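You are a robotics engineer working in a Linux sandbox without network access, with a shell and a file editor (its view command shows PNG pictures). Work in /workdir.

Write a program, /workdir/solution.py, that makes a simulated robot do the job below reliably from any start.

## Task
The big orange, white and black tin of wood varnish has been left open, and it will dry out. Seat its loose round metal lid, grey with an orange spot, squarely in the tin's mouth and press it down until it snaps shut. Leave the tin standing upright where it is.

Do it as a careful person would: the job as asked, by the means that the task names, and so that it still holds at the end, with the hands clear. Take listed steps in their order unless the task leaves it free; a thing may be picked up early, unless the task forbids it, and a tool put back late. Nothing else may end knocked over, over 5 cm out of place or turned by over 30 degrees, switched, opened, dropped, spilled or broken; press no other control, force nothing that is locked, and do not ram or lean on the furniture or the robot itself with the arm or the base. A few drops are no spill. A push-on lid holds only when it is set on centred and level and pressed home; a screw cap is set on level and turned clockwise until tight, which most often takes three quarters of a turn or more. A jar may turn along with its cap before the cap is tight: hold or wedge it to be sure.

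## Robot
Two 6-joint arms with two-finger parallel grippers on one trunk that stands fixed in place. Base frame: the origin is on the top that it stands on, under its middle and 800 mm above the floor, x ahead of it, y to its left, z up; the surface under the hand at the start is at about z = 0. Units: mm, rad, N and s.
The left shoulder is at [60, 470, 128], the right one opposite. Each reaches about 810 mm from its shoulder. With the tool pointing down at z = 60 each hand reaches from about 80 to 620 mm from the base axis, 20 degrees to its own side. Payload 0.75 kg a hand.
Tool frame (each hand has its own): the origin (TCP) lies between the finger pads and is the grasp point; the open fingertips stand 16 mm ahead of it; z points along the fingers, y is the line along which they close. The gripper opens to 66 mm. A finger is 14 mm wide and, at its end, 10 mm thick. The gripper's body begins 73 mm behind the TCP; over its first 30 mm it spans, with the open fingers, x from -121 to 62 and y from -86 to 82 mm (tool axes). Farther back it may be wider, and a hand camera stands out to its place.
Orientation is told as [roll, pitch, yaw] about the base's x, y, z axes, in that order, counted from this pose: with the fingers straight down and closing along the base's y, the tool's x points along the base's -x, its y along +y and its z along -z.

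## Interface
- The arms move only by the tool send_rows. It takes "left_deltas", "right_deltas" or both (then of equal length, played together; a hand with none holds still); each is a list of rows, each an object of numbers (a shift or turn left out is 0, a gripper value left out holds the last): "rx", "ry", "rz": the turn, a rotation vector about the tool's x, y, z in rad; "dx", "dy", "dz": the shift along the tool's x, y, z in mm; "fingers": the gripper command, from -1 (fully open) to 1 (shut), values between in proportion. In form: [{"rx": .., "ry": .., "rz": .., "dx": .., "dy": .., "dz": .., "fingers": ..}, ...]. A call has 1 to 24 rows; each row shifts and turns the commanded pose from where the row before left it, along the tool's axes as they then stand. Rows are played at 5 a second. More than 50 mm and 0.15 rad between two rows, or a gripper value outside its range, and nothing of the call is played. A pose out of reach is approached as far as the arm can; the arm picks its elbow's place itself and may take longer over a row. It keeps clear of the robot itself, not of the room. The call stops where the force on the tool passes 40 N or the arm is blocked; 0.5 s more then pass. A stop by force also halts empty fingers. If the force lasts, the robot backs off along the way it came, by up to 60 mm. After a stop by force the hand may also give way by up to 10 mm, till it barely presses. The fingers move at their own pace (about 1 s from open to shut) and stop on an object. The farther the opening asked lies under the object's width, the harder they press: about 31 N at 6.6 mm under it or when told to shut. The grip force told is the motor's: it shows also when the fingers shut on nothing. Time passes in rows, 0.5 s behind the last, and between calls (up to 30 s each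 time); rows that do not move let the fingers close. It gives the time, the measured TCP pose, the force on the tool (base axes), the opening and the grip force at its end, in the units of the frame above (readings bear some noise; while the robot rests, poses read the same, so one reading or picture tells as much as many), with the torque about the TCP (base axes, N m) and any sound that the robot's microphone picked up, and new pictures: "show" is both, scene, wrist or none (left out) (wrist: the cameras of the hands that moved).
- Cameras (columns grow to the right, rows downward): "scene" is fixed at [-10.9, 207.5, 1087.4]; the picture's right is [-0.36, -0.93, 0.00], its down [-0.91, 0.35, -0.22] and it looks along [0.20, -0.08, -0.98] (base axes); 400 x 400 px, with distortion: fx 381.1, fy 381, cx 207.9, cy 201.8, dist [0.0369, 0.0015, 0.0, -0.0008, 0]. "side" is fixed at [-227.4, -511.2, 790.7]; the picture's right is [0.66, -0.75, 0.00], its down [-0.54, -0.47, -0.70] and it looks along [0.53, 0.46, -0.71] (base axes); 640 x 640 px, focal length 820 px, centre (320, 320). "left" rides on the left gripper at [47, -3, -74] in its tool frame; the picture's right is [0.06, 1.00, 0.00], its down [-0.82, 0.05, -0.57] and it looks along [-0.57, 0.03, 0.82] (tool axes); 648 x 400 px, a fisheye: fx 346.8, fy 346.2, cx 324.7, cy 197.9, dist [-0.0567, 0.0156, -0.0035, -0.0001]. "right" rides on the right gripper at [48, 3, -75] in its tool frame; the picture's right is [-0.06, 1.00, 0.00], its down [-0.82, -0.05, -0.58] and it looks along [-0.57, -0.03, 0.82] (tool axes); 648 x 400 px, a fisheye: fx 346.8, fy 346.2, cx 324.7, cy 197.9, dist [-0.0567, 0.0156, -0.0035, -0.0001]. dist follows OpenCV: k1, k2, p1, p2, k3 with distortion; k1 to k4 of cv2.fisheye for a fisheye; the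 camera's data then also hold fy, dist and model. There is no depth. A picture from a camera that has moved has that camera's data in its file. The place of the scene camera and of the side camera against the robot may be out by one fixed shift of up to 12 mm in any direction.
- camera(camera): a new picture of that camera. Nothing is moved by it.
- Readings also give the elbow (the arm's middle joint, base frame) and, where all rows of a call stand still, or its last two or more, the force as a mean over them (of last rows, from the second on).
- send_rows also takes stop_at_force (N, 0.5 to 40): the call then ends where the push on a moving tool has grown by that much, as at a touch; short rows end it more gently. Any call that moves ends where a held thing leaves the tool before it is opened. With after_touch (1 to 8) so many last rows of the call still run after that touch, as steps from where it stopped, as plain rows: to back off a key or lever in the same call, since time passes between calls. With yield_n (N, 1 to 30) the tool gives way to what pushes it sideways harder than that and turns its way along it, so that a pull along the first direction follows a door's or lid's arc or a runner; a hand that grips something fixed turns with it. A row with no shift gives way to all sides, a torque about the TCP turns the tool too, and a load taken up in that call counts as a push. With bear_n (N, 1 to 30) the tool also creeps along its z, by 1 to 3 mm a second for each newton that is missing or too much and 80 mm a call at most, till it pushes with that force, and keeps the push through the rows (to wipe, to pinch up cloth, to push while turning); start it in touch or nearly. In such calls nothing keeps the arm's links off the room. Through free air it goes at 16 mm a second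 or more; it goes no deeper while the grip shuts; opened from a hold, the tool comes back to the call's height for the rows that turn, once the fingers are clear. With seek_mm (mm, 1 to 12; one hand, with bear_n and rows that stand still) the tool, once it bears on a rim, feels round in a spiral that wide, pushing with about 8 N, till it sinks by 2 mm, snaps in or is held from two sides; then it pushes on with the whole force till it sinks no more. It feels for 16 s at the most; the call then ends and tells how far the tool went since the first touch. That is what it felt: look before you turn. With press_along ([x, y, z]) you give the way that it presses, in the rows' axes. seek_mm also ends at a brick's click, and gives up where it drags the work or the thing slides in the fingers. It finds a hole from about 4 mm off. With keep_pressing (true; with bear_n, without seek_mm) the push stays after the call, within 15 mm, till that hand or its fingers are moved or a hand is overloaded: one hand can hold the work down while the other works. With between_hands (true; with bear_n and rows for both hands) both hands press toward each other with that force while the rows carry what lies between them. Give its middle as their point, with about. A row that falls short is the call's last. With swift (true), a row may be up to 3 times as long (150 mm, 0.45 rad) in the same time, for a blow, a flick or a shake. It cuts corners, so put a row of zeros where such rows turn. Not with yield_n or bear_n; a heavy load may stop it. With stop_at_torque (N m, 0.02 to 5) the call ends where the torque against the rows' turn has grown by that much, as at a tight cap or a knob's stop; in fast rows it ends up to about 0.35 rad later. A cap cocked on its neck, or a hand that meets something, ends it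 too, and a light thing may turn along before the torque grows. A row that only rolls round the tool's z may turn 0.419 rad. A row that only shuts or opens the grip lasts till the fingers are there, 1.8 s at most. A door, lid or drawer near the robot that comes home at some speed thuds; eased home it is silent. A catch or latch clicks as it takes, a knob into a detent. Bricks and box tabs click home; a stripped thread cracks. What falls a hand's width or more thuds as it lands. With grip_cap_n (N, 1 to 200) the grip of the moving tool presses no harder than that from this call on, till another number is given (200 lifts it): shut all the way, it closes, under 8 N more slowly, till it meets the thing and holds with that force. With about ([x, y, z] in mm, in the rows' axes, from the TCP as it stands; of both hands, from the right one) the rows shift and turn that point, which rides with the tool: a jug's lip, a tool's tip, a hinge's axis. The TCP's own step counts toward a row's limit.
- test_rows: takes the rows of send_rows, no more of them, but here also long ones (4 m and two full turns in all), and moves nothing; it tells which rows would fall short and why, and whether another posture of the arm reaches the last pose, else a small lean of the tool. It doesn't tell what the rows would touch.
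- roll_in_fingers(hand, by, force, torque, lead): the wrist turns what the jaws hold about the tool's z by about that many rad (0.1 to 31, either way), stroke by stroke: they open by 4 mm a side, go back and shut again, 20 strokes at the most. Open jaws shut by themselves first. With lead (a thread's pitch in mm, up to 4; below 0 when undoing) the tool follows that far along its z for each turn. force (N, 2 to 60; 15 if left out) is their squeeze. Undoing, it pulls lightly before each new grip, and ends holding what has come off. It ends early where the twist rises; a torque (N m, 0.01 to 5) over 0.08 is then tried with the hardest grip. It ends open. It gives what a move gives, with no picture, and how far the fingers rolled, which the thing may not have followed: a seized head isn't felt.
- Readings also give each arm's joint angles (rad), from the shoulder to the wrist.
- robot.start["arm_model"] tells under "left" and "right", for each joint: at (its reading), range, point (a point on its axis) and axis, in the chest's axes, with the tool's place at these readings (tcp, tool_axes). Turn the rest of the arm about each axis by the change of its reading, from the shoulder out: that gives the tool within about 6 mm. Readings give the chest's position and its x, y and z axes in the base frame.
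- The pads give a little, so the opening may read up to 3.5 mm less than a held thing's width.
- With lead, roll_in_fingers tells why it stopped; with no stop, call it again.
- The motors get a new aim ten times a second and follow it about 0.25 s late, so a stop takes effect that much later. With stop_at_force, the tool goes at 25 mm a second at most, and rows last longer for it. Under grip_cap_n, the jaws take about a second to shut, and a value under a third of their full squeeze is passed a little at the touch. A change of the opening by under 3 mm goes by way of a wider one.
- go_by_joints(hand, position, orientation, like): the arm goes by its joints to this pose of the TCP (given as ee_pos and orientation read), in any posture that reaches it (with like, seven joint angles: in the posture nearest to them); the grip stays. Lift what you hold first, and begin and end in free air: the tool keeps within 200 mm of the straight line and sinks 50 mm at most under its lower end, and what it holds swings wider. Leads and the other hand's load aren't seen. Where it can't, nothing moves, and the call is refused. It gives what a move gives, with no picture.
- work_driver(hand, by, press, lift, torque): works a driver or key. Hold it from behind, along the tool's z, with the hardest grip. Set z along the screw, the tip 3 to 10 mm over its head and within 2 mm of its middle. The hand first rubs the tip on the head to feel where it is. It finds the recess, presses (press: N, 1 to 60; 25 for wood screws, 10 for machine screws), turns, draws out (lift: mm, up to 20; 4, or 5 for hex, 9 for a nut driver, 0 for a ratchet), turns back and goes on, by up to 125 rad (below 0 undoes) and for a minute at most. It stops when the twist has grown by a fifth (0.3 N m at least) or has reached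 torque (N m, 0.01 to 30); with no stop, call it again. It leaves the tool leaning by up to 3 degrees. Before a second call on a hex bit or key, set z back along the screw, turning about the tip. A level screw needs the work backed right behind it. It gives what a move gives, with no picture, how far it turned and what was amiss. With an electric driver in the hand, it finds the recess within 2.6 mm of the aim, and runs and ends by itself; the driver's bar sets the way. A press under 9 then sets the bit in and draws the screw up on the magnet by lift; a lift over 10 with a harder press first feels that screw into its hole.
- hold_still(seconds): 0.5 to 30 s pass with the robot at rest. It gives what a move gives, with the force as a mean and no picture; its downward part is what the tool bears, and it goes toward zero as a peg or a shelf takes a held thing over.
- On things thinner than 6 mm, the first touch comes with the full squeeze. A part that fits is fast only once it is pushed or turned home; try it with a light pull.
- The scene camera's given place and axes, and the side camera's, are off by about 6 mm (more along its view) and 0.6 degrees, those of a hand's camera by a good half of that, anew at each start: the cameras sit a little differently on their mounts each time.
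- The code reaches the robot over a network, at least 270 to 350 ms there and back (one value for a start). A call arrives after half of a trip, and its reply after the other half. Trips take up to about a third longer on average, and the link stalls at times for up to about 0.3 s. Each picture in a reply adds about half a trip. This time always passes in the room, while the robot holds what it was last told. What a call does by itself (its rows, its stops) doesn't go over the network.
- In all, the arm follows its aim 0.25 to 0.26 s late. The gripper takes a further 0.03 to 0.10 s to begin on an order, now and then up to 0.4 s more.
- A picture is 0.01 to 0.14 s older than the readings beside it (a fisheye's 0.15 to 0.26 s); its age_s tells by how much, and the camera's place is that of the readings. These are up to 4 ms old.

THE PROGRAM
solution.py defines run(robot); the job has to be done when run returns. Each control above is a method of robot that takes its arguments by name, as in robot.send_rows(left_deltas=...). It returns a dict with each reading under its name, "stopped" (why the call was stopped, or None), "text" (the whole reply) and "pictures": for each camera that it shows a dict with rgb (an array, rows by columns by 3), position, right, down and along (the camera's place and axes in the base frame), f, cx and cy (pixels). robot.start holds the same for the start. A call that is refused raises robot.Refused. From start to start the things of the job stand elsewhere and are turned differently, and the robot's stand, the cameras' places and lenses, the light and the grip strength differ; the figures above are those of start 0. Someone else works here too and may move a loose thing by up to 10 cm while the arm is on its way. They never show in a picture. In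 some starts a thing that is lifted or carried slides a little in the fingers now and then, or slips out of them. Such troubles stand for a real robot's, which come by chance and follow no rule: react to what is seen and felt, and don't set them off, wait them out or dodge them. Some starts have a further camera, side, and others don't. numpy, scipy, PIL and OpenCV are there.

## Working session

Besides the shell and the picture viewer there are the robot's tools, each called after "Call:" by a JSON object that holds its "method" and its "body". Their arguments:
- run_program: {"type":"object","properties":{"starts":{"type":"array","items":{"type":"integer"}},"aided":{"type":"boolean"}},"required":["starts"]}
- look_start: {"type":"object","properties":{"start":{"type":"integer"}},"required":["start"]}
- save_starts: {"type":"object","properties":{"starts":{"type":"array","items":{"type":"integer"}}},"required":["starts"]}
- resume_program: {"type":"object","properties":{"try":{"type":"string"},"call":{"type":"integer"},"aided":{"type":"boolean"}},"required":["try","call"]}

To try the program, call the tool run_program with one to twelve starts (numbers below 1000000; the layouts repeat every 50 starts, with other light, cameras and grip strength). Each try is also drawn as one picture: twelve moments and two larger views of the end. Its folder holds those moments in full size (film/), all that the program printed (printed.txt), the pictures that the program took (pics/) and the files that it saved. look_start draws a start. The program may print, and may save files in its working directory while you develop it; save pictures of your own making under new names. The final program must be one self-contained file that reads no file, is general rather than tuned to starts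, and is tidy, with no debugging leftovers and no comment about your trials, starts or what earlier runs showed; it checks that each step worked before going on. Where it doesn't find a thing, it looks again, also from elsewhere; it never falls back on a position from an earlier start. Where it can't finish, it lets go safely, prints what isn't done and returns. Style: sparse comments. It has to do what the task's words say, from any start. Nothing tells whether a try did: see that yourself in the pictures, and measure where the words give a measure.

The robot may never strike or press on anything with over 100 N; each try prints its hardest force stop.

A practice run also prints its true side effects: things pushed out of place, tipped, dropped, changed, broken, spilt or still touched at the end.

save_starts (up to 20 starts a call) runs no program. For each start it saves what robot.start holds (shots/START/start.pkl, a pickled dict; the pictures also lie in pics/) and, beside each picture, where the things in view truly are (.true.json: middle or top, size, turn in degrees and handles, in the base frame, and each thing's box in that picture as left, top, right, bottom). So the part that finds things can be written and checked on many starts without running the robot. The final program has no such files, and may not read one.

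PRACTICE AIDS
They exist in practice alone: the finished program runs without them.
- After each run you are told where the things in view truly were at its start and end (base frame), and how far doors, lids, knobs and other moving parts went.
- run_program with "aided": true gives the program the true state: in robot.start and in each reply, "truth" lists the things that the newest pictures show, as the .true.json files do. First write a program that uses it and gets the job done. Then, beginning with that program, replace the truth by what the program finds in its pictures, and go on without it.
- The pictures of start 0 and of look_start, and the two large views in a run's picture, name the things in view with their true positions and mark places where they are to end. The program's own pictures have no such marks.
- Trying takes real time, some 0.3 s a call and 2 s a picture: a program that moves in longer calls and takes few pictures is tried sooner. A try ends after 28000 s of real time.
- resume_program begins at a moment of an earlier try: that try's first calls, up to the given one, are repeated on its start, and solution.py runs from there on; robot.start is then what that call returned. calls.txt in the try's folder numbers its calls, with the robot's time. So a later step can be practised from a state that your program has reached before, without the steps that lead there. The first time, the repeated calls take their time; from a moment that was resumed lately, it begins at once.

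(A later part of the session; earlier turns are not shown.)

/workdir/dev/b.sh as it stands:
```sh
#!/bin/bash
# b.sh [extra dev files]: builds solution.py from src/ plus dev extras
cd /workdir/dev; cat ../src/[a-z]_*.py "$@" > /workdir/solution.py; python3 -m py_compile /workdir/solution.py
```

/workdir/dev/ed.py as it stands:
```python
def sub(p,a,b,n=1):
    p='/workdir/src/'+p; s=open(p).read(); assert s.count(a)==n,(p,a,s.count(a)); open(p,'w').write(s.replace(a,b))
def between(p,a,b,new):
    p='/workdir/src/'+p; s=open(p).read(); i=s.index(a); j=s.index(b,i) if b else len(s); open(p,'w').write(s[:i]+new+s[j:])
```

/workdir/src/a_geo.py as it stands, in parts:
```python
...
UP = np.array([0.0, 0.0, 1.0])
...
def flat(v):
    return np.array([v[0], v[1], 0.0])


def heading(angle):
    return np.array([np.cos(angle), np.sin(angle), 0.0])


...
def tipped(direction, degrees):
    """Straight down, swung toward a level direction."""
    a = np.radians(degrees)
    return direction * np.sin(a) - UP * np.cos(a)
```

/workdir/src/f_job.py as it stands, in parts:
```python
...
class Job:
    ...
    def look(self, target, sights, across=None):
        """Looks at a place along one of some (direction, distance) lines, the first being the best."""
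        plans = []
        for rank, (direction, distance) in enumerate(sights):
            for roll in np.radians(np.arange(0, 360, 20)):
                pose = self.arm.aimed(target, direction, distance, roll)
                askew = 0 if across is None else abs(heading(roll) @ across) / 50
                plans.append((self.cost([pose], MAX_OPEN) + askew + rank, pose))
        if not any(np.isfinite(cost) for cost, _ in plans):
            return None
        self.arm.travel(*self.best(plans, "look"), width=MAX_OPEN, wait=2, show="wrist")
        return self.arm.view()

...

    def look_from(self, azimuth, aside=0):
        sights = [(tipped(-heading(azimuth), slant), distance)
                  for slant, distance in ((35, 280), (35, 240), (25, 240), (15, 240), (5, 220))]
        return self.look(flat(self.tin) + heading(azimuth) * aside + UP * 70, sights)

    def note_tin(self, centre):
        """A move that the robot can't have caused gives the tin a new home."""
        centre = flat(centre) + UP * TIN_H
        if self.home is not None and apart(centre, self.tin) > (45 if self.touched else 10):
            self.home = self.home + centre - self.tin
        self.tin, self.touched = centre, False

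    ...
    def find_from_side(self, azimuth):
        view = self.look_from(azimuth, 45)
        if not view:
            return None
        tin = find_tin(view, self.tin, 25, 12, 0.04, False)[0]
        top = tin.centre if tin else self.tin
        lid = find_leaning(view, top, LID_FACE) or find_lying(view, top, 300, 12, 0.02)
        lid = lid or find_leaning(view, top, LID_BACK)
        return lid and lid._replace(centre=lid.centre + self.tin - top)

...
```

```bash
cd /workdir/dev && cat > p.py <<'EOF'
from ed import *
f='f_job.py'
between(f,'    def look_from','    def note_tin','''    def look_from(self, azimuth, aside=0, slants=(35, 25)):
        sights = [(tipped(-heading(azimuth), slant), distance) for slant in slants for distance in (280, 230)]
        return self.look(flat(self.tin) + heading(azimuth) * aside + UP * 70, sights)

''')
sub(f,'self.look_from(azimuth, 45)','self.look_from(azimuth, 45, (35, 25, 15, 5))')
sub(f,'+ askew + rank,','+ askew + 0.7 * rank,')
EOF
python3 p.py; ./b.sh spy.py
```

```text
(no output)
```

Call:
{"method": "run_program", "body": {"starts": [22,5,12,35,31,29], "aided": true}}

```text
start 22: the program ran to its end; ended at 86 s after 31 calls; force stops 0; side effects: none; picture: runs/022_start22/film.png
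truly, at the start (base frame, mm): wood varnish tin middle [178.0, -172.0, 59.0], turned -93.0 degrees; lid of the green paint middle [270.0, 95.0, 45.0], turned 180.0 degrees; lid of the blue paint middle [350.0, 95.0, 45.0], turned 180.0 degrees; lid middle [200.0, -155.0, 119.0], turned 180.0 degrees; pot of green paint middle [270.0, 95.0, 24.0], turned 180.0 degrees; pot of blue paint middle [350.0, 95.0, 24.0], turned 180.0 degrees; lid of the red paint middle [430.0, 95.0, 45.0], turned 180.0 degrees; pot of red paint middle [430.0, 95.0, 24.0], turned 180.0 degrees; rinsing glass middle [265.0, 205.0, 46.0], turned 180.0 degrees; stirring stick middle [480.0, 45.0, 2.0], turned -4.0 degrees; red elbow wire middle [557.0, -102.0, 147.0]; green elbow wire middle [557.0, -100.0, 142.0]; teach arm upper link middle [563.0, -92.0, 127.0], turned to -0.0 degrees (shut 0.0, open 60.0); red art brush middle [425.0, 165.0, 5.0], turned 3.0 degrees; teach arm fore link middle [554.0, -117.0, 90.0], turned to 0.0 degrees (shut 0.0, open 100.0); teach arm hand middle [549.0, -101.0, 38.0], turned to 0.0 degrees (shut 0.0, open 110.0)
truly, at the end (base frame, mm): wood varnish tin middle [177.0, -173.0, 59.0], turned -93.0 degrees; model table middle [310.0, 325.0, 51.0], turned 172.0 degrees; paint mixing cup middle [260.0, 435.0, 23.0], turned -180.0 degrees; beeswax block middle [275.0, 540.0, 11.0], turned -85.0 degrees; plywood offcut middle [410.0, 495.0, 5.0], turned -145.0 degrees; plywood offcut middle [385.0, 550.0, 5.0], turned 160.0 degrees; model stool middle [480.0, 290.0, 38.0], turned -168.0 degrees; lid middle [177.0, -173.0, 119.0], turned 180.0 degrees; sponge middle [275.0, 655.0, 16.0]; small wooden chair middle [627.0, -531.0, 165.0], turned 174.0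 degrees; rinsing glass middle [265.0, 205.0, 46.0], turned 180.0 degrees; battery charger middle [520.0, 550.0, 14.0], turned -90.0 degrees; sanding block middle [425.0, 660.0, 15.0], turned -176.0 degrees; turntable plate middle [624.0, -541.0, 72.0], turned to 0.0 degrees (shut 0.0, open 90.0); blue art brush middle [430.0, 205.0, 5.0], turned -3.0 degrees; red art brush middle [425.0, 165.0, 5.0], turned 3.0 degrees
truly, parts that move: teach arm upper link turns from 0 (shut) to 60 (open) degrees: -0 at the start, -0 to -0 on the way, -0 at the end; teach arm fore link turns from 0 (shut) to 100 (open) degrees: 0 at the start, 0 to 0 on the way, 0 at the end; teach arm hand turns from 0 (shut) to 110 (open) degrees: 0 at the start, 0 to 0 on the way, 0 at the end; turntable plate turns from 0 (shut) to 90 (open) degrees: 0 at the start, 0 to 0 on the way, 0 at the end; teach arm swivel turns from 0 (shut) to -45 (open) degrees: -0 at the start, -0 to -0 on the way, -0 at the end
The lid is shut, and the tin stands where it stood.
cent pres

start 5: the program ran to its end; ended at 164 s after 51 calls; force stops 0; side effects: none; picture: runs/022_start5/film.png
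truly, at the start (base frame, mm): wood varnish tin middle [181.0, 38.0, 59.0], turned -139.0 degrees; lid of the blue paint middle [350.0, 195.0, 45.0], turned 180.0 degrees; lid of the green paint middle [270.0, 195.0, 45.0], turned 180.0 degrees; lid of the red paint middle [430.0, 195.0, 45.0], turned 180.0 degrees; pot of blue paint middle [350.0, 195.0, 24.0], turned 180.0 degrees; pot of green paint middle [270.0, 195.0, 24.0], turned 180.0 degrees; pot of red paint middle [430.0, 195.0, 24.0], turned 180.0 degrees; lid middle [214.0, -25.0, 49.0], turned -159.0 degrees; rinsing glass middle [265.0, 305.0, 46.0], turned 180.0 degrees; stirring stick middle [480.0, 145.0, 2.0], turned -4.0 degrees; red elbow wire middle [557.0, -2.0, 147.0]; green elbow wire middle [557.0, -1.0, 142.0]; teach arm upper link middle [563.0, 8.0, 127.0], turned to -0.0 degrees (shut 0.0, open 60.0); red art brush middle [425.0, 265.0, 5.0], turned 3.0 degrees; teach arm fore link middle [554.0, -18.0, 90.0], turned to 0.0 degrees (shut 0.0, open 100.0); blue art brush middle [430.0, 305.0, 5.0], turned -3.0 degrees
truly, at the end (base frame, mm): wood varnish tin middle [182.0, 38.0, 59.0], turned -137.0 degrees; model table middle [310.0, 425.0, 51.0], turned 172.0 degrees; paint mixing cup middle [260.0, 535.0, 23.0], turned 180.0 degrees; rinsing glass middle [265.0, 305.0, 46.0], turned 180.0 degrees; model stool middle [480.0, 390.0, 38.0], turned -168.0 degrees; plywood offcut middle [410.0, 595.0, 5.0], turned -145.0 degrees; beeswax block middle [275.0, 640.0, 11.0], turned -85.0 degrees; small wooden chair middle [627.0, -431.0, 165.0], turned 174.0 degrees; blue art brush middle [430.0, 305.0, 5.0], turned -3.0 degrees; lid of the green paint middle [270.0, 195.0, 45.0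], turned 180.0 degrees; plywood offcut middle [385.0, 650.0, 5.0], turned 160.0 degrees; lid of the blue paint middle [350.0, 195.0, 45.0], turned 180.0 degrees; red art brush middle [425.0, 265.0, 5.0], turned 3.0 degrees; lid of the red paint middle [430.0, 195.0, 45.0], turned 180.0 degrees; pot of green paint middle [270.0, 195.0, 24.0], turned 180.0 degrees; turntable plate middle [623.0, -441.0, 72.0], turned to 0.0 degrees (shut 0.0, open 90.0)
truly, parts that move: teach arm upper link turns from 0 (shut) to 60 (open) degrees: -0 at the start, -0 to -0 on the way, -0 at the end; teach arm fore link turns from 0 (shut) to 100 (open) degrees: 0 at the start, 0 to 0 on the way, 0 at the end; teach arm hand turns from 0 (shut) to 110 (open) degrees: 0 at the start, 0 to 0 on the way, 0 at the end; teach arm swivel turns from 0 (shut) to -45 (open) degrees: -0 at the start, -0 to -0 on the way, -0 at the end; turntable plate turns from 0 (shut) to 90 (open) degrees: 0 at the start, 0 to 0 on the way, 0 at the end
Setback: no way to centre the lid
Setback: no way to centre the lid
Setback: no way to centre the lid
Setback: no way to centre the lid
Not done: the lid is not shut on the tin.
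take lay cent cent cent cent

start 12: the program ran to its end; ended at 716 s after 386 calls; force stops 0; side effects: none; picture: runs/022_start12/film.png
truly, at the start (base frame, mm): wood varnish tin middle [62.0, -122.0, 59.0], turned -81.0 degrees; plywood offcut middle [410.0, 495.0, 5.0], turned -145.0 degrees; model table middle [310.0, 325.0, 51.0], turned 172.0 degrees; plywood offcut middle [385.0, 550.0, 5.0], turned 160.0 degrees; paint mixing cup middle [260.0, 435.0, 23.0], turned -180.0 degrees; beeswax block middle [275.0, 540.0, 11.0], turned -85.0 degrees; battery charger middle [520.0, 550.0, 14.0], turned -90.0 degrees; model stool middle [480.0, 290.0, 38.0], turned -168.0 degrees; sanding block middle [425.0, 660.0, 15.0], turned -176.0 degrees; sponge middle [275.0, 655.0, 16.0]; charging lead middle [602.0, 310.0, 2.0]; blue art brush middle [430.0, 205.0, 5.0], turned -3.0 degrees; rinsing glass middle [265.0, 205.0, 46.0], turned 180.0 degrees; red art brush middle [425.0, 165.0, 5.0], turned 3.0 degrees; small wooden chair middle [627.0, -531.0, 165.0], turned 174.0 degrees; lid of the red paint middle [430.0, 95.0, 45.0], turned 180.0 degrees
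truly, at the end (base frame, mm): wood varnish tin middle [51.0, -115.0, 59.0], turned -79.0 degrees; model table middle [310.0, 325.0, 51.0], turned 172.0 degrees; paint mixing cup middle [260.0, 435.0, 23.0], turned -180.0 degrees; beeswax block middle [275.0, 540.0, 11.0], turned -85.0 degrees; plywood offcut middle [410.0, 495.0, 5.0], turned -145.0 degrees; plywood offcut middle [385.0, 550.0, 5.0], turned 160.0 degrees; model stool middle [480.0, 290.0, 38.0], turned -168.0 degrees; small wooden chair middle [627.0, -531.0, 165.0], turned 174.0 degrees; sponge middle [275.0, 655.0, 16.0]; rinsing glass middle [265.0, 205.0, 46.0], turned 180.0 degrees; battery charger middle [520.0, 550.0, 14.0], turned -90.0 degrees; sanding block middle [425.0, 660.0, 15.0], turned -176.0 degrees; turntable plate middle [624.0, -541.0, 72.0], turned to 0.0 degrees (shut 0.0, open 90.0); blue art brush middle [430.0, 205.0, 5.0], turned -3.0 degrees; red art brush middle [425.0, 165.0, 5.0], turned 3.0 degrees; lid of the green paint middle [270.0, 95.0, 45.0], turned 180.0 degrees
truly, parts that move: turntable plate turns from 0 (shut) to 90 (open) degrees: 0 at the start, 0 to 0 on the way, 0 at the end; teach arm fore link turns from 0 (shut) to 100 (open) degrees: 0 at the start, 0 to 0 on the way, 0 at the end; teach arm hand turns from 0 (shut) to 110 (open) degrees: 0 at the start, 0 to 0 on the way, 0 at the end; teach arm upper link turns from 0 (shut) to 60 (open) degrees: -0 at the start, -0 to -0 on the way, -0 at the end; teach arm swivel turns from 0 (shut) to -45 (open) degrees: -0 at the start, -0 to -0 on the way, -0 at the end
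Setback: no way to press on the lid
Setback: no way to press on the lid
Setback: no way to press on the lid
The lid is shut. Not done: the tin may stand a little off its place.
drag rais lay cent cent pres put_ put_ put_ put_ put_ put_ put_ put_ put_ put_ put_ put_ put_ put_ put_ put_ put_ put_ put_ put_ put_ put_ put_ put_

start 35: the program ran to its end; ended at 132 s after 49 calls; force stops 0; side effects: none; picture: runs/022_start35/film.png
truly, at the start (base frame, mm): wood varnish tin middle [131.0, 61.0, 59.0], turned 25.0 degrees; lid of the green paint middle [270.0, 195.0, 45.0], turned 180.0 degrees; lid of the blue paint middle [350.0, 195.0, 45.0], turned 180.0 degrees; red elbow wire middle [557.0, -2.0, 147.0]; pot of green paint middle [270.0, 195.0, 24.0], turned 180.0 degrees; teach arm upper link middle [563.0, 8.0, 127.0], turned to -0.0 degrees (shut 0.0, open 60.0); teach arm fore link middle [554.0, -18.0, 90.0], turned to 0.0 degrees (shut 0.0, open 100.0); pot of blue paint middle [350.0, 195.0, 24.0], turned 180.0 degrees; lid of the red paint middle [430.0, 195.0, 45.0], turned 180.0 degrees; lid middle [200.0, -55.0, 2.0], turned 180.0 degrees; rinsing glass middle [265.0, 305.0, 46.0], turned 180.0 degrees; pot of red paint middle [430.0, 195.0, 24.0], turned 180.0 degrees; teach arm hand middle [549.0, -1.0, 38.0], turned to 0.0 degrees (shut 0.0, open 110.0); model table middle [310.0, 425.0, 51.0], turned 172.0 degrees; teach arm swivel middle [587.0, 33.0, 85.0], turned to -0.0 degrees (shut 0.0, open -45.0); red art brush middle [425.0, 265.0, 5.0], turned 3.0 degrees
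truly, at the end (base frame, mm): wood varnish tin middle [120.0, 78.0, 59.0], turned 22.0 degrees; model table middle [310.0, 425.0, 51.0], turned 172.0 degrees; paint mixing cup middle [260.0, 535.0, 23.0], turned 180.0 degrees; rinsing glass middle [265.0, 305.0, 46.0], turned 180.0 degrees; model stool middle [480.0, 390.0, 38.0], turned -168.0 degrees; plywood offcut middle [410.0, 595.0, 5.0], turned -145.0 degrees; beeswax block middle [275.0, 640.0, 11.0], turned -85.0 degrees; small wooden chair middle [627.0, -431.0, 165.0], turned 174.0 degrees; blue art brush middle [430.0, 305.0, 5.0], turned -3.0 degrees; lid of the green paint middle [270.0, 195.0, 45.0], turned 180.0 degrees; lid of the blue paint middle [350.0, 195.0, 45.0], turned 180.0 degrees; plywood offcut middle [385.0, 650.0, 5.0], turned 160.0 degrees; red art brush middle [425.0, 265.0, 5.0], turned 3.0 degrees; lid of the red paint middle [430.0, 195.0, 45.0], turned 180.0 degrees; pot of green paint middle [270.0, 195.0, 24.0], turned 180.0 degrees; pot of blue paint middle [350.0, 195.0, 24.0], turned 180.0 degrees
truly, parts that move: teach arm upper link turns from 0 (shut) to 60 (open) degrees: -0 at the start, -0 to -0 on the way, -0 at the end; teach arm fore link turns from 0 (shut) to 100 (open) degrees: 0 at the start, 0 to 0 on the way, 0 at the end; teach arm hand turns from 0 (shut) to 110 (open) degrees: 0 at the start, 0 to 0 on the way, 0 at the end; teach arm swivel turns from 0 (shut) to -45 (open) degrees: -0 at the start, -0 to -0 on the way, -0 at the end
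Setback: no way to centre the lid
Setback: no way to centre the lid
Setback: no way to centre the lid
Setback: no way to centre the lid
Not done: the lid is not shut on the tin.
drag rais lay cent cent cent cent

start 31: the program ran to its end; ended at 735 s after 400 calls; force stops 0; side effects: none; picture: runs/022_start31/film.png
truly, at the start (base frame, mm): wood varnish tin middle [103.0, -178.0, 59.0], turned 143.0 degrees; model table middle [310.0, 325.0, 51.0], turned 172.0 degrees; plywood offcut middle [410.0, 495.0, 5.0], turned -145.0 degrees; plywood offcut middle [385.0, 550.0, 5.0], turned 160.0 degrees; paint mixing cup middle [260.0, 435.0, 23.0], turned 180.0 degrees; model stool middle [480.0, 290.0, 38.0], turned -168.0 degrees; beeswax block middle [275.0, 540.0, 11.0], turned -85.0 degrees; battery charger middle [520.0, 550.0, 14.0], turned -90.0 degrees; sanding block middle [425.0, 660.0, 15.0], turned -176.0 degrees; sponge middle [275.0, 655.0, 16.0]; small wooden chair middle [627.0, -531.0, 165.0], turned 174.0 degrees; lid middle [261.0, -156.0, 2.0], turned 17.0 degrees; battery charger cord middle [574.0, 642.0, 11.0]; charging lead middle [603.0, 310.0, 2.0]; rinsing glass middle [265.0, 205.0, 46.0], turned 180.0 degrees; blue art brush middle [430.0, 205.0, 5.0], turned -3.0 degrees
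truly, at the end (base frame, mm): wood varnish tin middle [80.0, -173.0, 59.0], turned 145.0 degrees; model table middle [310.0, 325.0, 51.0], turned 172.0 degrees; paint mixing cup middle [260.0, 435.0, 23.0], turned 180.0 degrees; beeswax block middle [275.0, 540.0, 11.0], turned -85.0 degrees; plywood offcut middle [410.0, 495.0, 5.0], turned -145.0 degrees; plywood offcut middle [385.0, 550.0, 5.0], turned 160.0 degrees; model stool middle [480.0, 290.0, 38.0], turned -168.0 degrees; small wooden chair middle [627.0, -531.0, 165.0], turned 174.0 degrees; sponge middle [275.0, 655.0, 16.0]; rinsing glass middle [265.0, 205.0, 46.0], turned 180.0 degrees; battery charger middle [520.0, 550.0, 14.0], turned -90.0 degrees; sanding block middle [425.0, 660.0, 15.0], turned -176.0 degrees; turntable plate middle [623.0, -541.0, 72.0], turned to 0.0 degrees (shut 0.0, open 90.0); lid middle [80.0, -173.0, 119.0], turned -64.0 degrees; blue art brush middle [430.0, 205.0, 5.0], turned -3.0 degrees; red art brush middle [425.0, 165.0, 5.0], turned 3.0 degrees
truly, parts that move: teach arm fore link turns from 0 (shut) to 100 (open) degrees: 0 at the start, 0 to 0 on the way, 0 at the end; turntable plate turns from 0 (shut) to 90 (open) degrees: 0 at the start, 0 to 0 on the way, 0 at the end; teach arm upper link turns from 0 (shut) to 60 (open) degrees: -0 at the start, -0 to -0 on the way, -0 at the end; teach arm hand turns from 0 (shut) to 110 (open) degrees: 0 at the start, 0 to 0 on the way, 0 at the end; teach arm swivel turns from 0 (shut) to -45 (open) degrees: -0 at the start, -0 to -0 on the way, -0 at the end
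The lid is shut. Not done: the tin may stand a little off its place.
drag rais lay cent pres put_ put_ put_ put_ put_ put_ put_ put_ put_ put_ put_ put_ put_ put_ put_ put_ put_ put_ put_ put_ put_ put_ put_ put_ put_

start 29: the program ran to its end; ended at 172 s after 62 calls; force stops 0; side effects: none; picture: runs/022_start29/film.png
truly, at the start (base frame, mm): wood varnish tin middle [200.0, -12.0, 59.0], turned -23.0 degrees; lid of the green paint middle [270.0, 145.0, 45.0], turned 180.0 degrees; lid of the blue paint middle [350.0, 145.0, 45.0], turned 180.0 degrees; pot of green paint middle [270.0, 145.0, 24.0], turned 180.0 degrees; lid middle [207.0, -86.0, 48.0], turned -175.0 degrees; pot of blue paint middle [350.0, 145.0, 24.0], turned 180.0 degrees; lid of the red paint middle [430.0, 145.0, 45.0], turned 180.0 degrees; pot of red paint middle [430.0, 145.0, 24.0], turned 180.0 degrees; rinsing glass middle [265.0, 255.0, 46.0], turned 180.0 degrees; teach arm upper link middle [563.0, -42.0, 127.0], turned to -0.0 degrees (shut 0.0, open 60.0); stirring stick middle [480.0, 95.0, 2.0], turned -4.0 degrees; teach arm fore link middle [554.0, -68.0, 90.0], turned to 0.0 degrees (shut 0.0, open 100.0); red art brush middle [425.0, 215.0, 5.0], turned 3.0 degrees; red wrist wire middle [540.0, -56.0, 48.0]; teach arm swivel middle [587.0, -17.0, 85.0], turned to -0.0 degrees (shut 0.0, open -45.0); blue art brush middle [430.0, 255.0, 5.0], turned -3.0 degrees
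truly, at the end (base frame, mm): wood varnish tin middle [201.0, -8.0, 59.0], turned -23.0 degrees; model table middle [310.0, 375.0, 51.0], turned 172.0 degrees; paint mixing cup middle [260.0, 485.0, 23.0], turned 180.0 degrees; beeswax block middle [275.0, 590.0, 11.0], turned -85.0 degrees; model stool middle [480.0, 340.0, 38.0], turned -168.0 degrees; plywood offcut middle [410.0, 545.0, 5.0], turned -145.0 degrees; plywood offcut middle [385.0, 600.0, 5.0], turned 160.0 degrees; rinsing glass middle [265.0, 255.0, 46.0], turned 180.0 degrees; small wooden chair middle [627.0, -481.0, 165.0], turned 174.0 degrees; sponge middle [275.0, 705.0, 16.0]; blue art brush middle [430.0, 255.0, 5.0], turned -3.0 degrees; battery charger middle [520.0, 600.0, 14.0], turned -90.0 degrees; turntable plate middle [623.0, -491.0, 72.0], turned to 0.0 degrees (shut 0.0, open 90.0); sanding block middle [425.0, 710.0, 15.0], turned -176.0 degrees; lid of the green paint middle [270.0, 145.0, 45.0], turned 180.0 degrees; lid of the blue paint middle [350.0, 145.0, 45.0], turned 180.0 degrees
truly, parts that move: teach arm upper link turns from 0 (shut) to 60 (open) degrees: -0 at the start, -0 to -0 on the way, -0 at the end; teach arm fore link turns from 0 (shut) to 100 (open) degrees: 0 at the start, 0 to 0 on the way, 0 at the end; teach arm swivel turns from 0 (shut) to -45 (open) degrees: -0 at the start, -0 to -0 on the way, -0 at the end; teach arm hand turns from 0 (shut) to 110 (open) degrees: 0 at the start, 0 to 0 on the way, 0 at the end; turntable plate turns from 0 (shut) to 90 (open) degrees: 0 at the start, 0 to 0 on the way, 0 at the end
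The lid is shut, and the tin stands where it stood.
take lay cent pres
```

```bash
cd /workdir; ls; wc src/*.py
```

```text
__pycache__
dev
pics
runs
shots
solution.py
src
start0
   74   234  1604 src/a_geo.py
  183   984  7805 src/b_arm.py
  154  1018  7907 src/c_see.py
  122   729  5487 src/d_find.py
  117   698  5472 src/e_hand.py
  485  2868 23159 src/f_job.py
 1135  6531 51434 total
```

```bash
cd /workdir; cat src/a_geo.py src/b_arm.py
```

```text
import copy
import itertools
from collections import namedtuple

import cv2
import numpy as np
from scipy.optimize import least_squares
from scipy.spatial.transform import Rotation

UP = np.array([0.0, 0.0, 1.0])
TIN_R, TIN_H = 53.0, 117.0
LID_R, LID_T = 52.0, 4.0
SPOT_R, EDGE_R, FACE_Z = 16.3, 49.9, 3.0
MOUTH_R, RIM_R, BODY_R, FOOT_R = 45.7, 53.2, 51.9, 52.0
BAND_Z = -3.8
TIP_X, TIP_Z, TIP_T = 3.5, 17.0, 8.3
TIP = np.array([TIP_X, 0, TIP_Z])
MAX_OPEN = 66.0
POST_R = 55.0
SAFE_Z = 160.0


class Setback(Exception):
    """A step did not go as planned; the job goes on from a fresh look."""


def unit(v):
    v = np.asarray(v, float)
    return v / np.linalg.norm(v)


def flat(v):
    return np.array([v[0], v[1], 0.0])


def heading(angle):
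    return np.array([np.cos(angle), np.sin(angle), 0.0])


def bearing(v):
    return np.arctan2(v[1], v[0])


def apart(a, b):
    return float(np.hypot(a[0] - b[0], a[1] - b[1]))


def turn(vector):
    return Rotation.from_rotvec(vector).as_matrix()


def turn_of(R):
    return Rotation.from_matrix(R).as_rotvec()


def frame(z, x):
    z = unit(z)
    x = unit(np.asarray(x, float) - z * np.dot(x, z))
    return np.column_stack([x, np.cross(z, x), z])


def facing(normal):
    """The smallest turn that takes the vertical to a normal."""
    x, y, z = normal
    k = 1 / (1 + z)
    return np.array([[1 - k * x * x, -k * x * y, x], [-k * x * y, 1 - k * y * y, y], [-x, -y, z]])


def tipped(direction, degrees):
    """Straight down, swung toward a level direction."""
    a = np.radians(degrees)
    return direction * np.sin(a) - UP * np.cos(a)


def block(xs, ys, zs):
    axes = [np.linspace(a, b, int((b - a) / 25) + 2) for a, b in (xs, ys, zs)]
    return np.stack(np.meshgrid(*axes), -1).reshape(-1, 3)


HAND_BODY = np.vstack([
    block((-38, 38), (-86, 86), (-100, -73)),
    block((35, 62), (-14, 14), (-90, -62)),
    block((-121, -40), (-25, 25), (-140, -85)),
    block((-35, 35), (-35, 35), (-260, -100)),
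])


def hand_points(width):
    fingers = [(x, side * y, TIP_Z - d)
               for d in (0, 8, 16, 28, 42, 57, 75) for side in (-1, 1)
               for x in (-2 - 0.17 * d, TIP_X, 9 + 0.33 * d)
               for y in (width / 2, width / 2 + TIP_T + 0.47 * min(d, 57))]
    return np.vstack([fingers, HAND_BODY])


class Arm:
    """One arm: its kinematics, and moves that allow for the lag of its joints."""

    PLAY = np.array([3.5, 17.5, 9.0, 4.0, 5.0, 4.5]) / 1000
    LOW = np.array([-2.9, -1.55, -1.2, -2.98, 0.15, -2.98])
    HIGH = np.array([2.9, 1.35, 1.25, 2.98, 2.16, 2.98])
    FLANGE = np.array([[0.0, 0, 1], [0, 1, 0], [-1, 0, 0]])

    def __init__(self, robot, side):
        self.robot, self.side, self.reply = robot, side, robot.start
        model = robot.start["arm_model"][side]
        joints = np.array(model["point"])
        self.shoulder = joints[1] + robot.start["chest position"]
        self.upper = np.linalg.norm(joints[3] - joints[1])
        self.fore = np.linalg.norm(joints[5] - joints[3])
        self.hand = np.linalg.norm(model["tcp"] - joints[5])
        self.offset = np.zeros(6)  # the true joint angles less those read
        self.bias = np.zeros(6)
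        self.width = MAX_OPEN
        self.heard = ""
        self.anchor()

    def anchor(self):
        self.sent = self.told(self.reply)
        self.aim = self.joints()
        self.slack = np.zeros(6)

    def read(self, name):
        return self.reply[f"{self.side}_{name}"]

    def told(self, reply):
        R = Rotation.from_euler("xyz", reply[f"{self.side}_orientation"]).as_matrix()
        return np.array(reply[f"{self.side}_ee_pos"], float), R @ np.diag([-1.0, 1, -1])

    def joints(self, reply=None):
        return self.ik(*self.told(reply or self.reply)) + self.offset

    def pose(self, reply=None):
        return self.fk(self.joints(reply))

    def goal(self):
        return self.fk(self.aim)

    def links(self, q):
        swing = turn([0, 0, q[0]])
        elbow = self.shoulder + swing @ turn([0, q[1], 0])[:, 2] * self.upper
        fore = swing @ turn([0, q[1] + q[2], 0])
        R = fore @ Rotation.from_euler("XYX", q[3:]).as_matrix() @ self.FLANGE
        return elbow, elbow + fore[:, 0] * self.fore, R

    def fk(self, q):
        _, wrist, R = self.links(q)
        return wrist + R[:, 2] * self.hand, R

    def ik(self, p, R):
        a, b = self.upper, self.fore
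        w = p - R[:, 2] * self.hand - self.shoulder
        d = np.clip(np.linalg.norm(w), 20, a + b - 0.01)
        q0 = bearing(w)
        q1 = np.arctan2(np.hypot(w[0], w[1]), w[2]) - np.arccos((a * a + d * d - b * b) / (2 * a * d))
        q2 = np.arcsin((a * a + b * b - d * d) / (2 * a * b))
        G = (turn([0, 0, q0]) @ turn([0, q1 + q2, 0])).T @ R @ self.FLANGE.T
        bend = np.arccos(np.clip(G[0, 0], -1, 1))
        return np.array([q0, q1, q2, np.arctan2(G[1, 0], -G[2, 0]), bend, np.arctan2(G[0, 1], G[0, 2])])

    def margin(self, q):
        both = np.array([q, q - self.offset])
        return min((both - self.LOW).min(), (self.HIGH - both).min())

    def nearest(self, p, R):
        """The joints for a pose; where they run out, the tool tilts instead."""
        for _ in range(6):
            q = np.clip(self.ik(p, R), self.LOW + self.offset.clip(0), self.HIGH + self.offset.clip(None, 0))
            R = self.fk(q)[1]
        return q

    def rows_to(self, p, R):
        q = self.nearest(p, R)
        self.slack = np.clip(self.slack + (q - self.aim) / 0.0005, -1, 1)
        self.aim = q
        p, R = self.fk(q - self.offset + self.PLAY * self.slack + self.bias)
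        p0, R0 = self.sent
        spin = turn_of(R0.T @ R)
        n = int(max(np.linalg.norm(p - p0) / 49, np.linalg.norm(spin) / 0.148)) + 1
        self.sent = p, R
        rows = []
        for k in range(n):
            step = np.r_[(R0 @ turn(spin * k / n)).T @ (p - p0) / n, spin / n]
            rows.append(dict(zip(("dx", "dy", "dz", "rx", "ry", "rz"), map(float, step))))
        return rows

    def follow(self, poses, width=None, wait=0, touching=False, show=None, **options):
        """Plays poses, one a row. Moves in free air teach the bias of the joints."""
        rows = [row for p, R in poses for row in self.rows_to(p, R)]
        rows += [{"dx": 0.0} for _ in range(wait)]
        if width is not None:
            self.width = width
            rows[0]["fingers"] = float(1 - 2 * width / MAX_OPEN)
        while rows:
            part, rows = rows[:24], rows[24:]
            if show and not rows:
                options["show"] = show
            try:
                self.reply = self.robot.send_rows(**{f"{self.side}_deltas": part}, **options)
            except self.robot.Refused as refusal:
                self.anchor()
                raise Setback(f"a move was refused: {refusal}")
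            self.heard += str(self.reply.get("heard") or "")
            if self.reply["stopped"] or "out of reach" in self.reply["text"]:
                self.anchor()
                raise Setback(f"the arm was stopped: {self.reply['stopped'] or 'out of reach'}")
        if poses and not touching:
            self.bias = np.clip(self.bias + 0.7 * (self.aim - self.joints()), -0.03, 0.03)

    def line(self, p, R=None, step=30.0, start=None):
        p0, R0 = start or self.goal()
        spin = turn_of(R0.T @ (R0 if R is None else R))
        n = int(max(np.linalg.norm(p - p0) / step, np.linalg.norm(spin) / min(0.12, step / 100))) + 1
        return [(p0 + (p - p0) * k / n, R0 @ turn(spin * k / n)) for k in range(1, n + 1)]

    def move(self, p, R=None, step=30.0, **options):
        self.follow(self.line(np.asarray(p, float), R, step), **options)

    def shift(self, by, step=30.0, **options):
        self.move(self.goal()[0] + by, None, step, **options)

    def grip(self, width, **options):
        rows = int(abs(width - self.read("opening")) / 13) + 3
        self.follow([], width=width, wait=rows, **options)

    def lag(self):
        return self.goal()[0] - self.pose()[0]

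    def stride(self):
        """A step down that adds a few newtons to a touch, by how much the arm gives in this posture."""
        elbow, wrist, _ = self.links(self.aim)
        levers = [apart(self.goal()[0], joint) for joint in (self.shoulder, elbow, wrist)]
        return float(np.clip(np.square(levers) @ (2.8 / np.array([265e3, 227e3, 37e3])), 1.0, 2.1))

    def touch_down(self, reach):
        """Sinks in short steps until the tool rests on something. Returns the force read before that."""
        stride, lags, forces = self.stride(), [self.lag()[2]], [self.read("ft_force")[2]]
        for _ in range(int(reach / stride)):
            self.shift(-UP * stride, touching=True)
            lags.append(self.lag()[2])
            forces.append(self.read("ft_force")[2])
            if max(lags) - lags[-1] > 1.25 * stride or forces[-1] - np.median(forces[:-1]) > 7:
                return np.median(forces[:-1])
        raise Setback("the fingers found nothing under them")

    def bear_down(self, force):
        """Sinks on in short steps until the force reads that high."""
        for _ in range(16):
            if self.read("ft_force")[2] > force:
                return
            self.shift(-UP * 0.7 * self.stride(), touching=True)

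    def relax(self):
        """Makes the place that the tool has come to its goal."""
        self.aim = self.ik(self.pose()[0], self.goal()[1])
```

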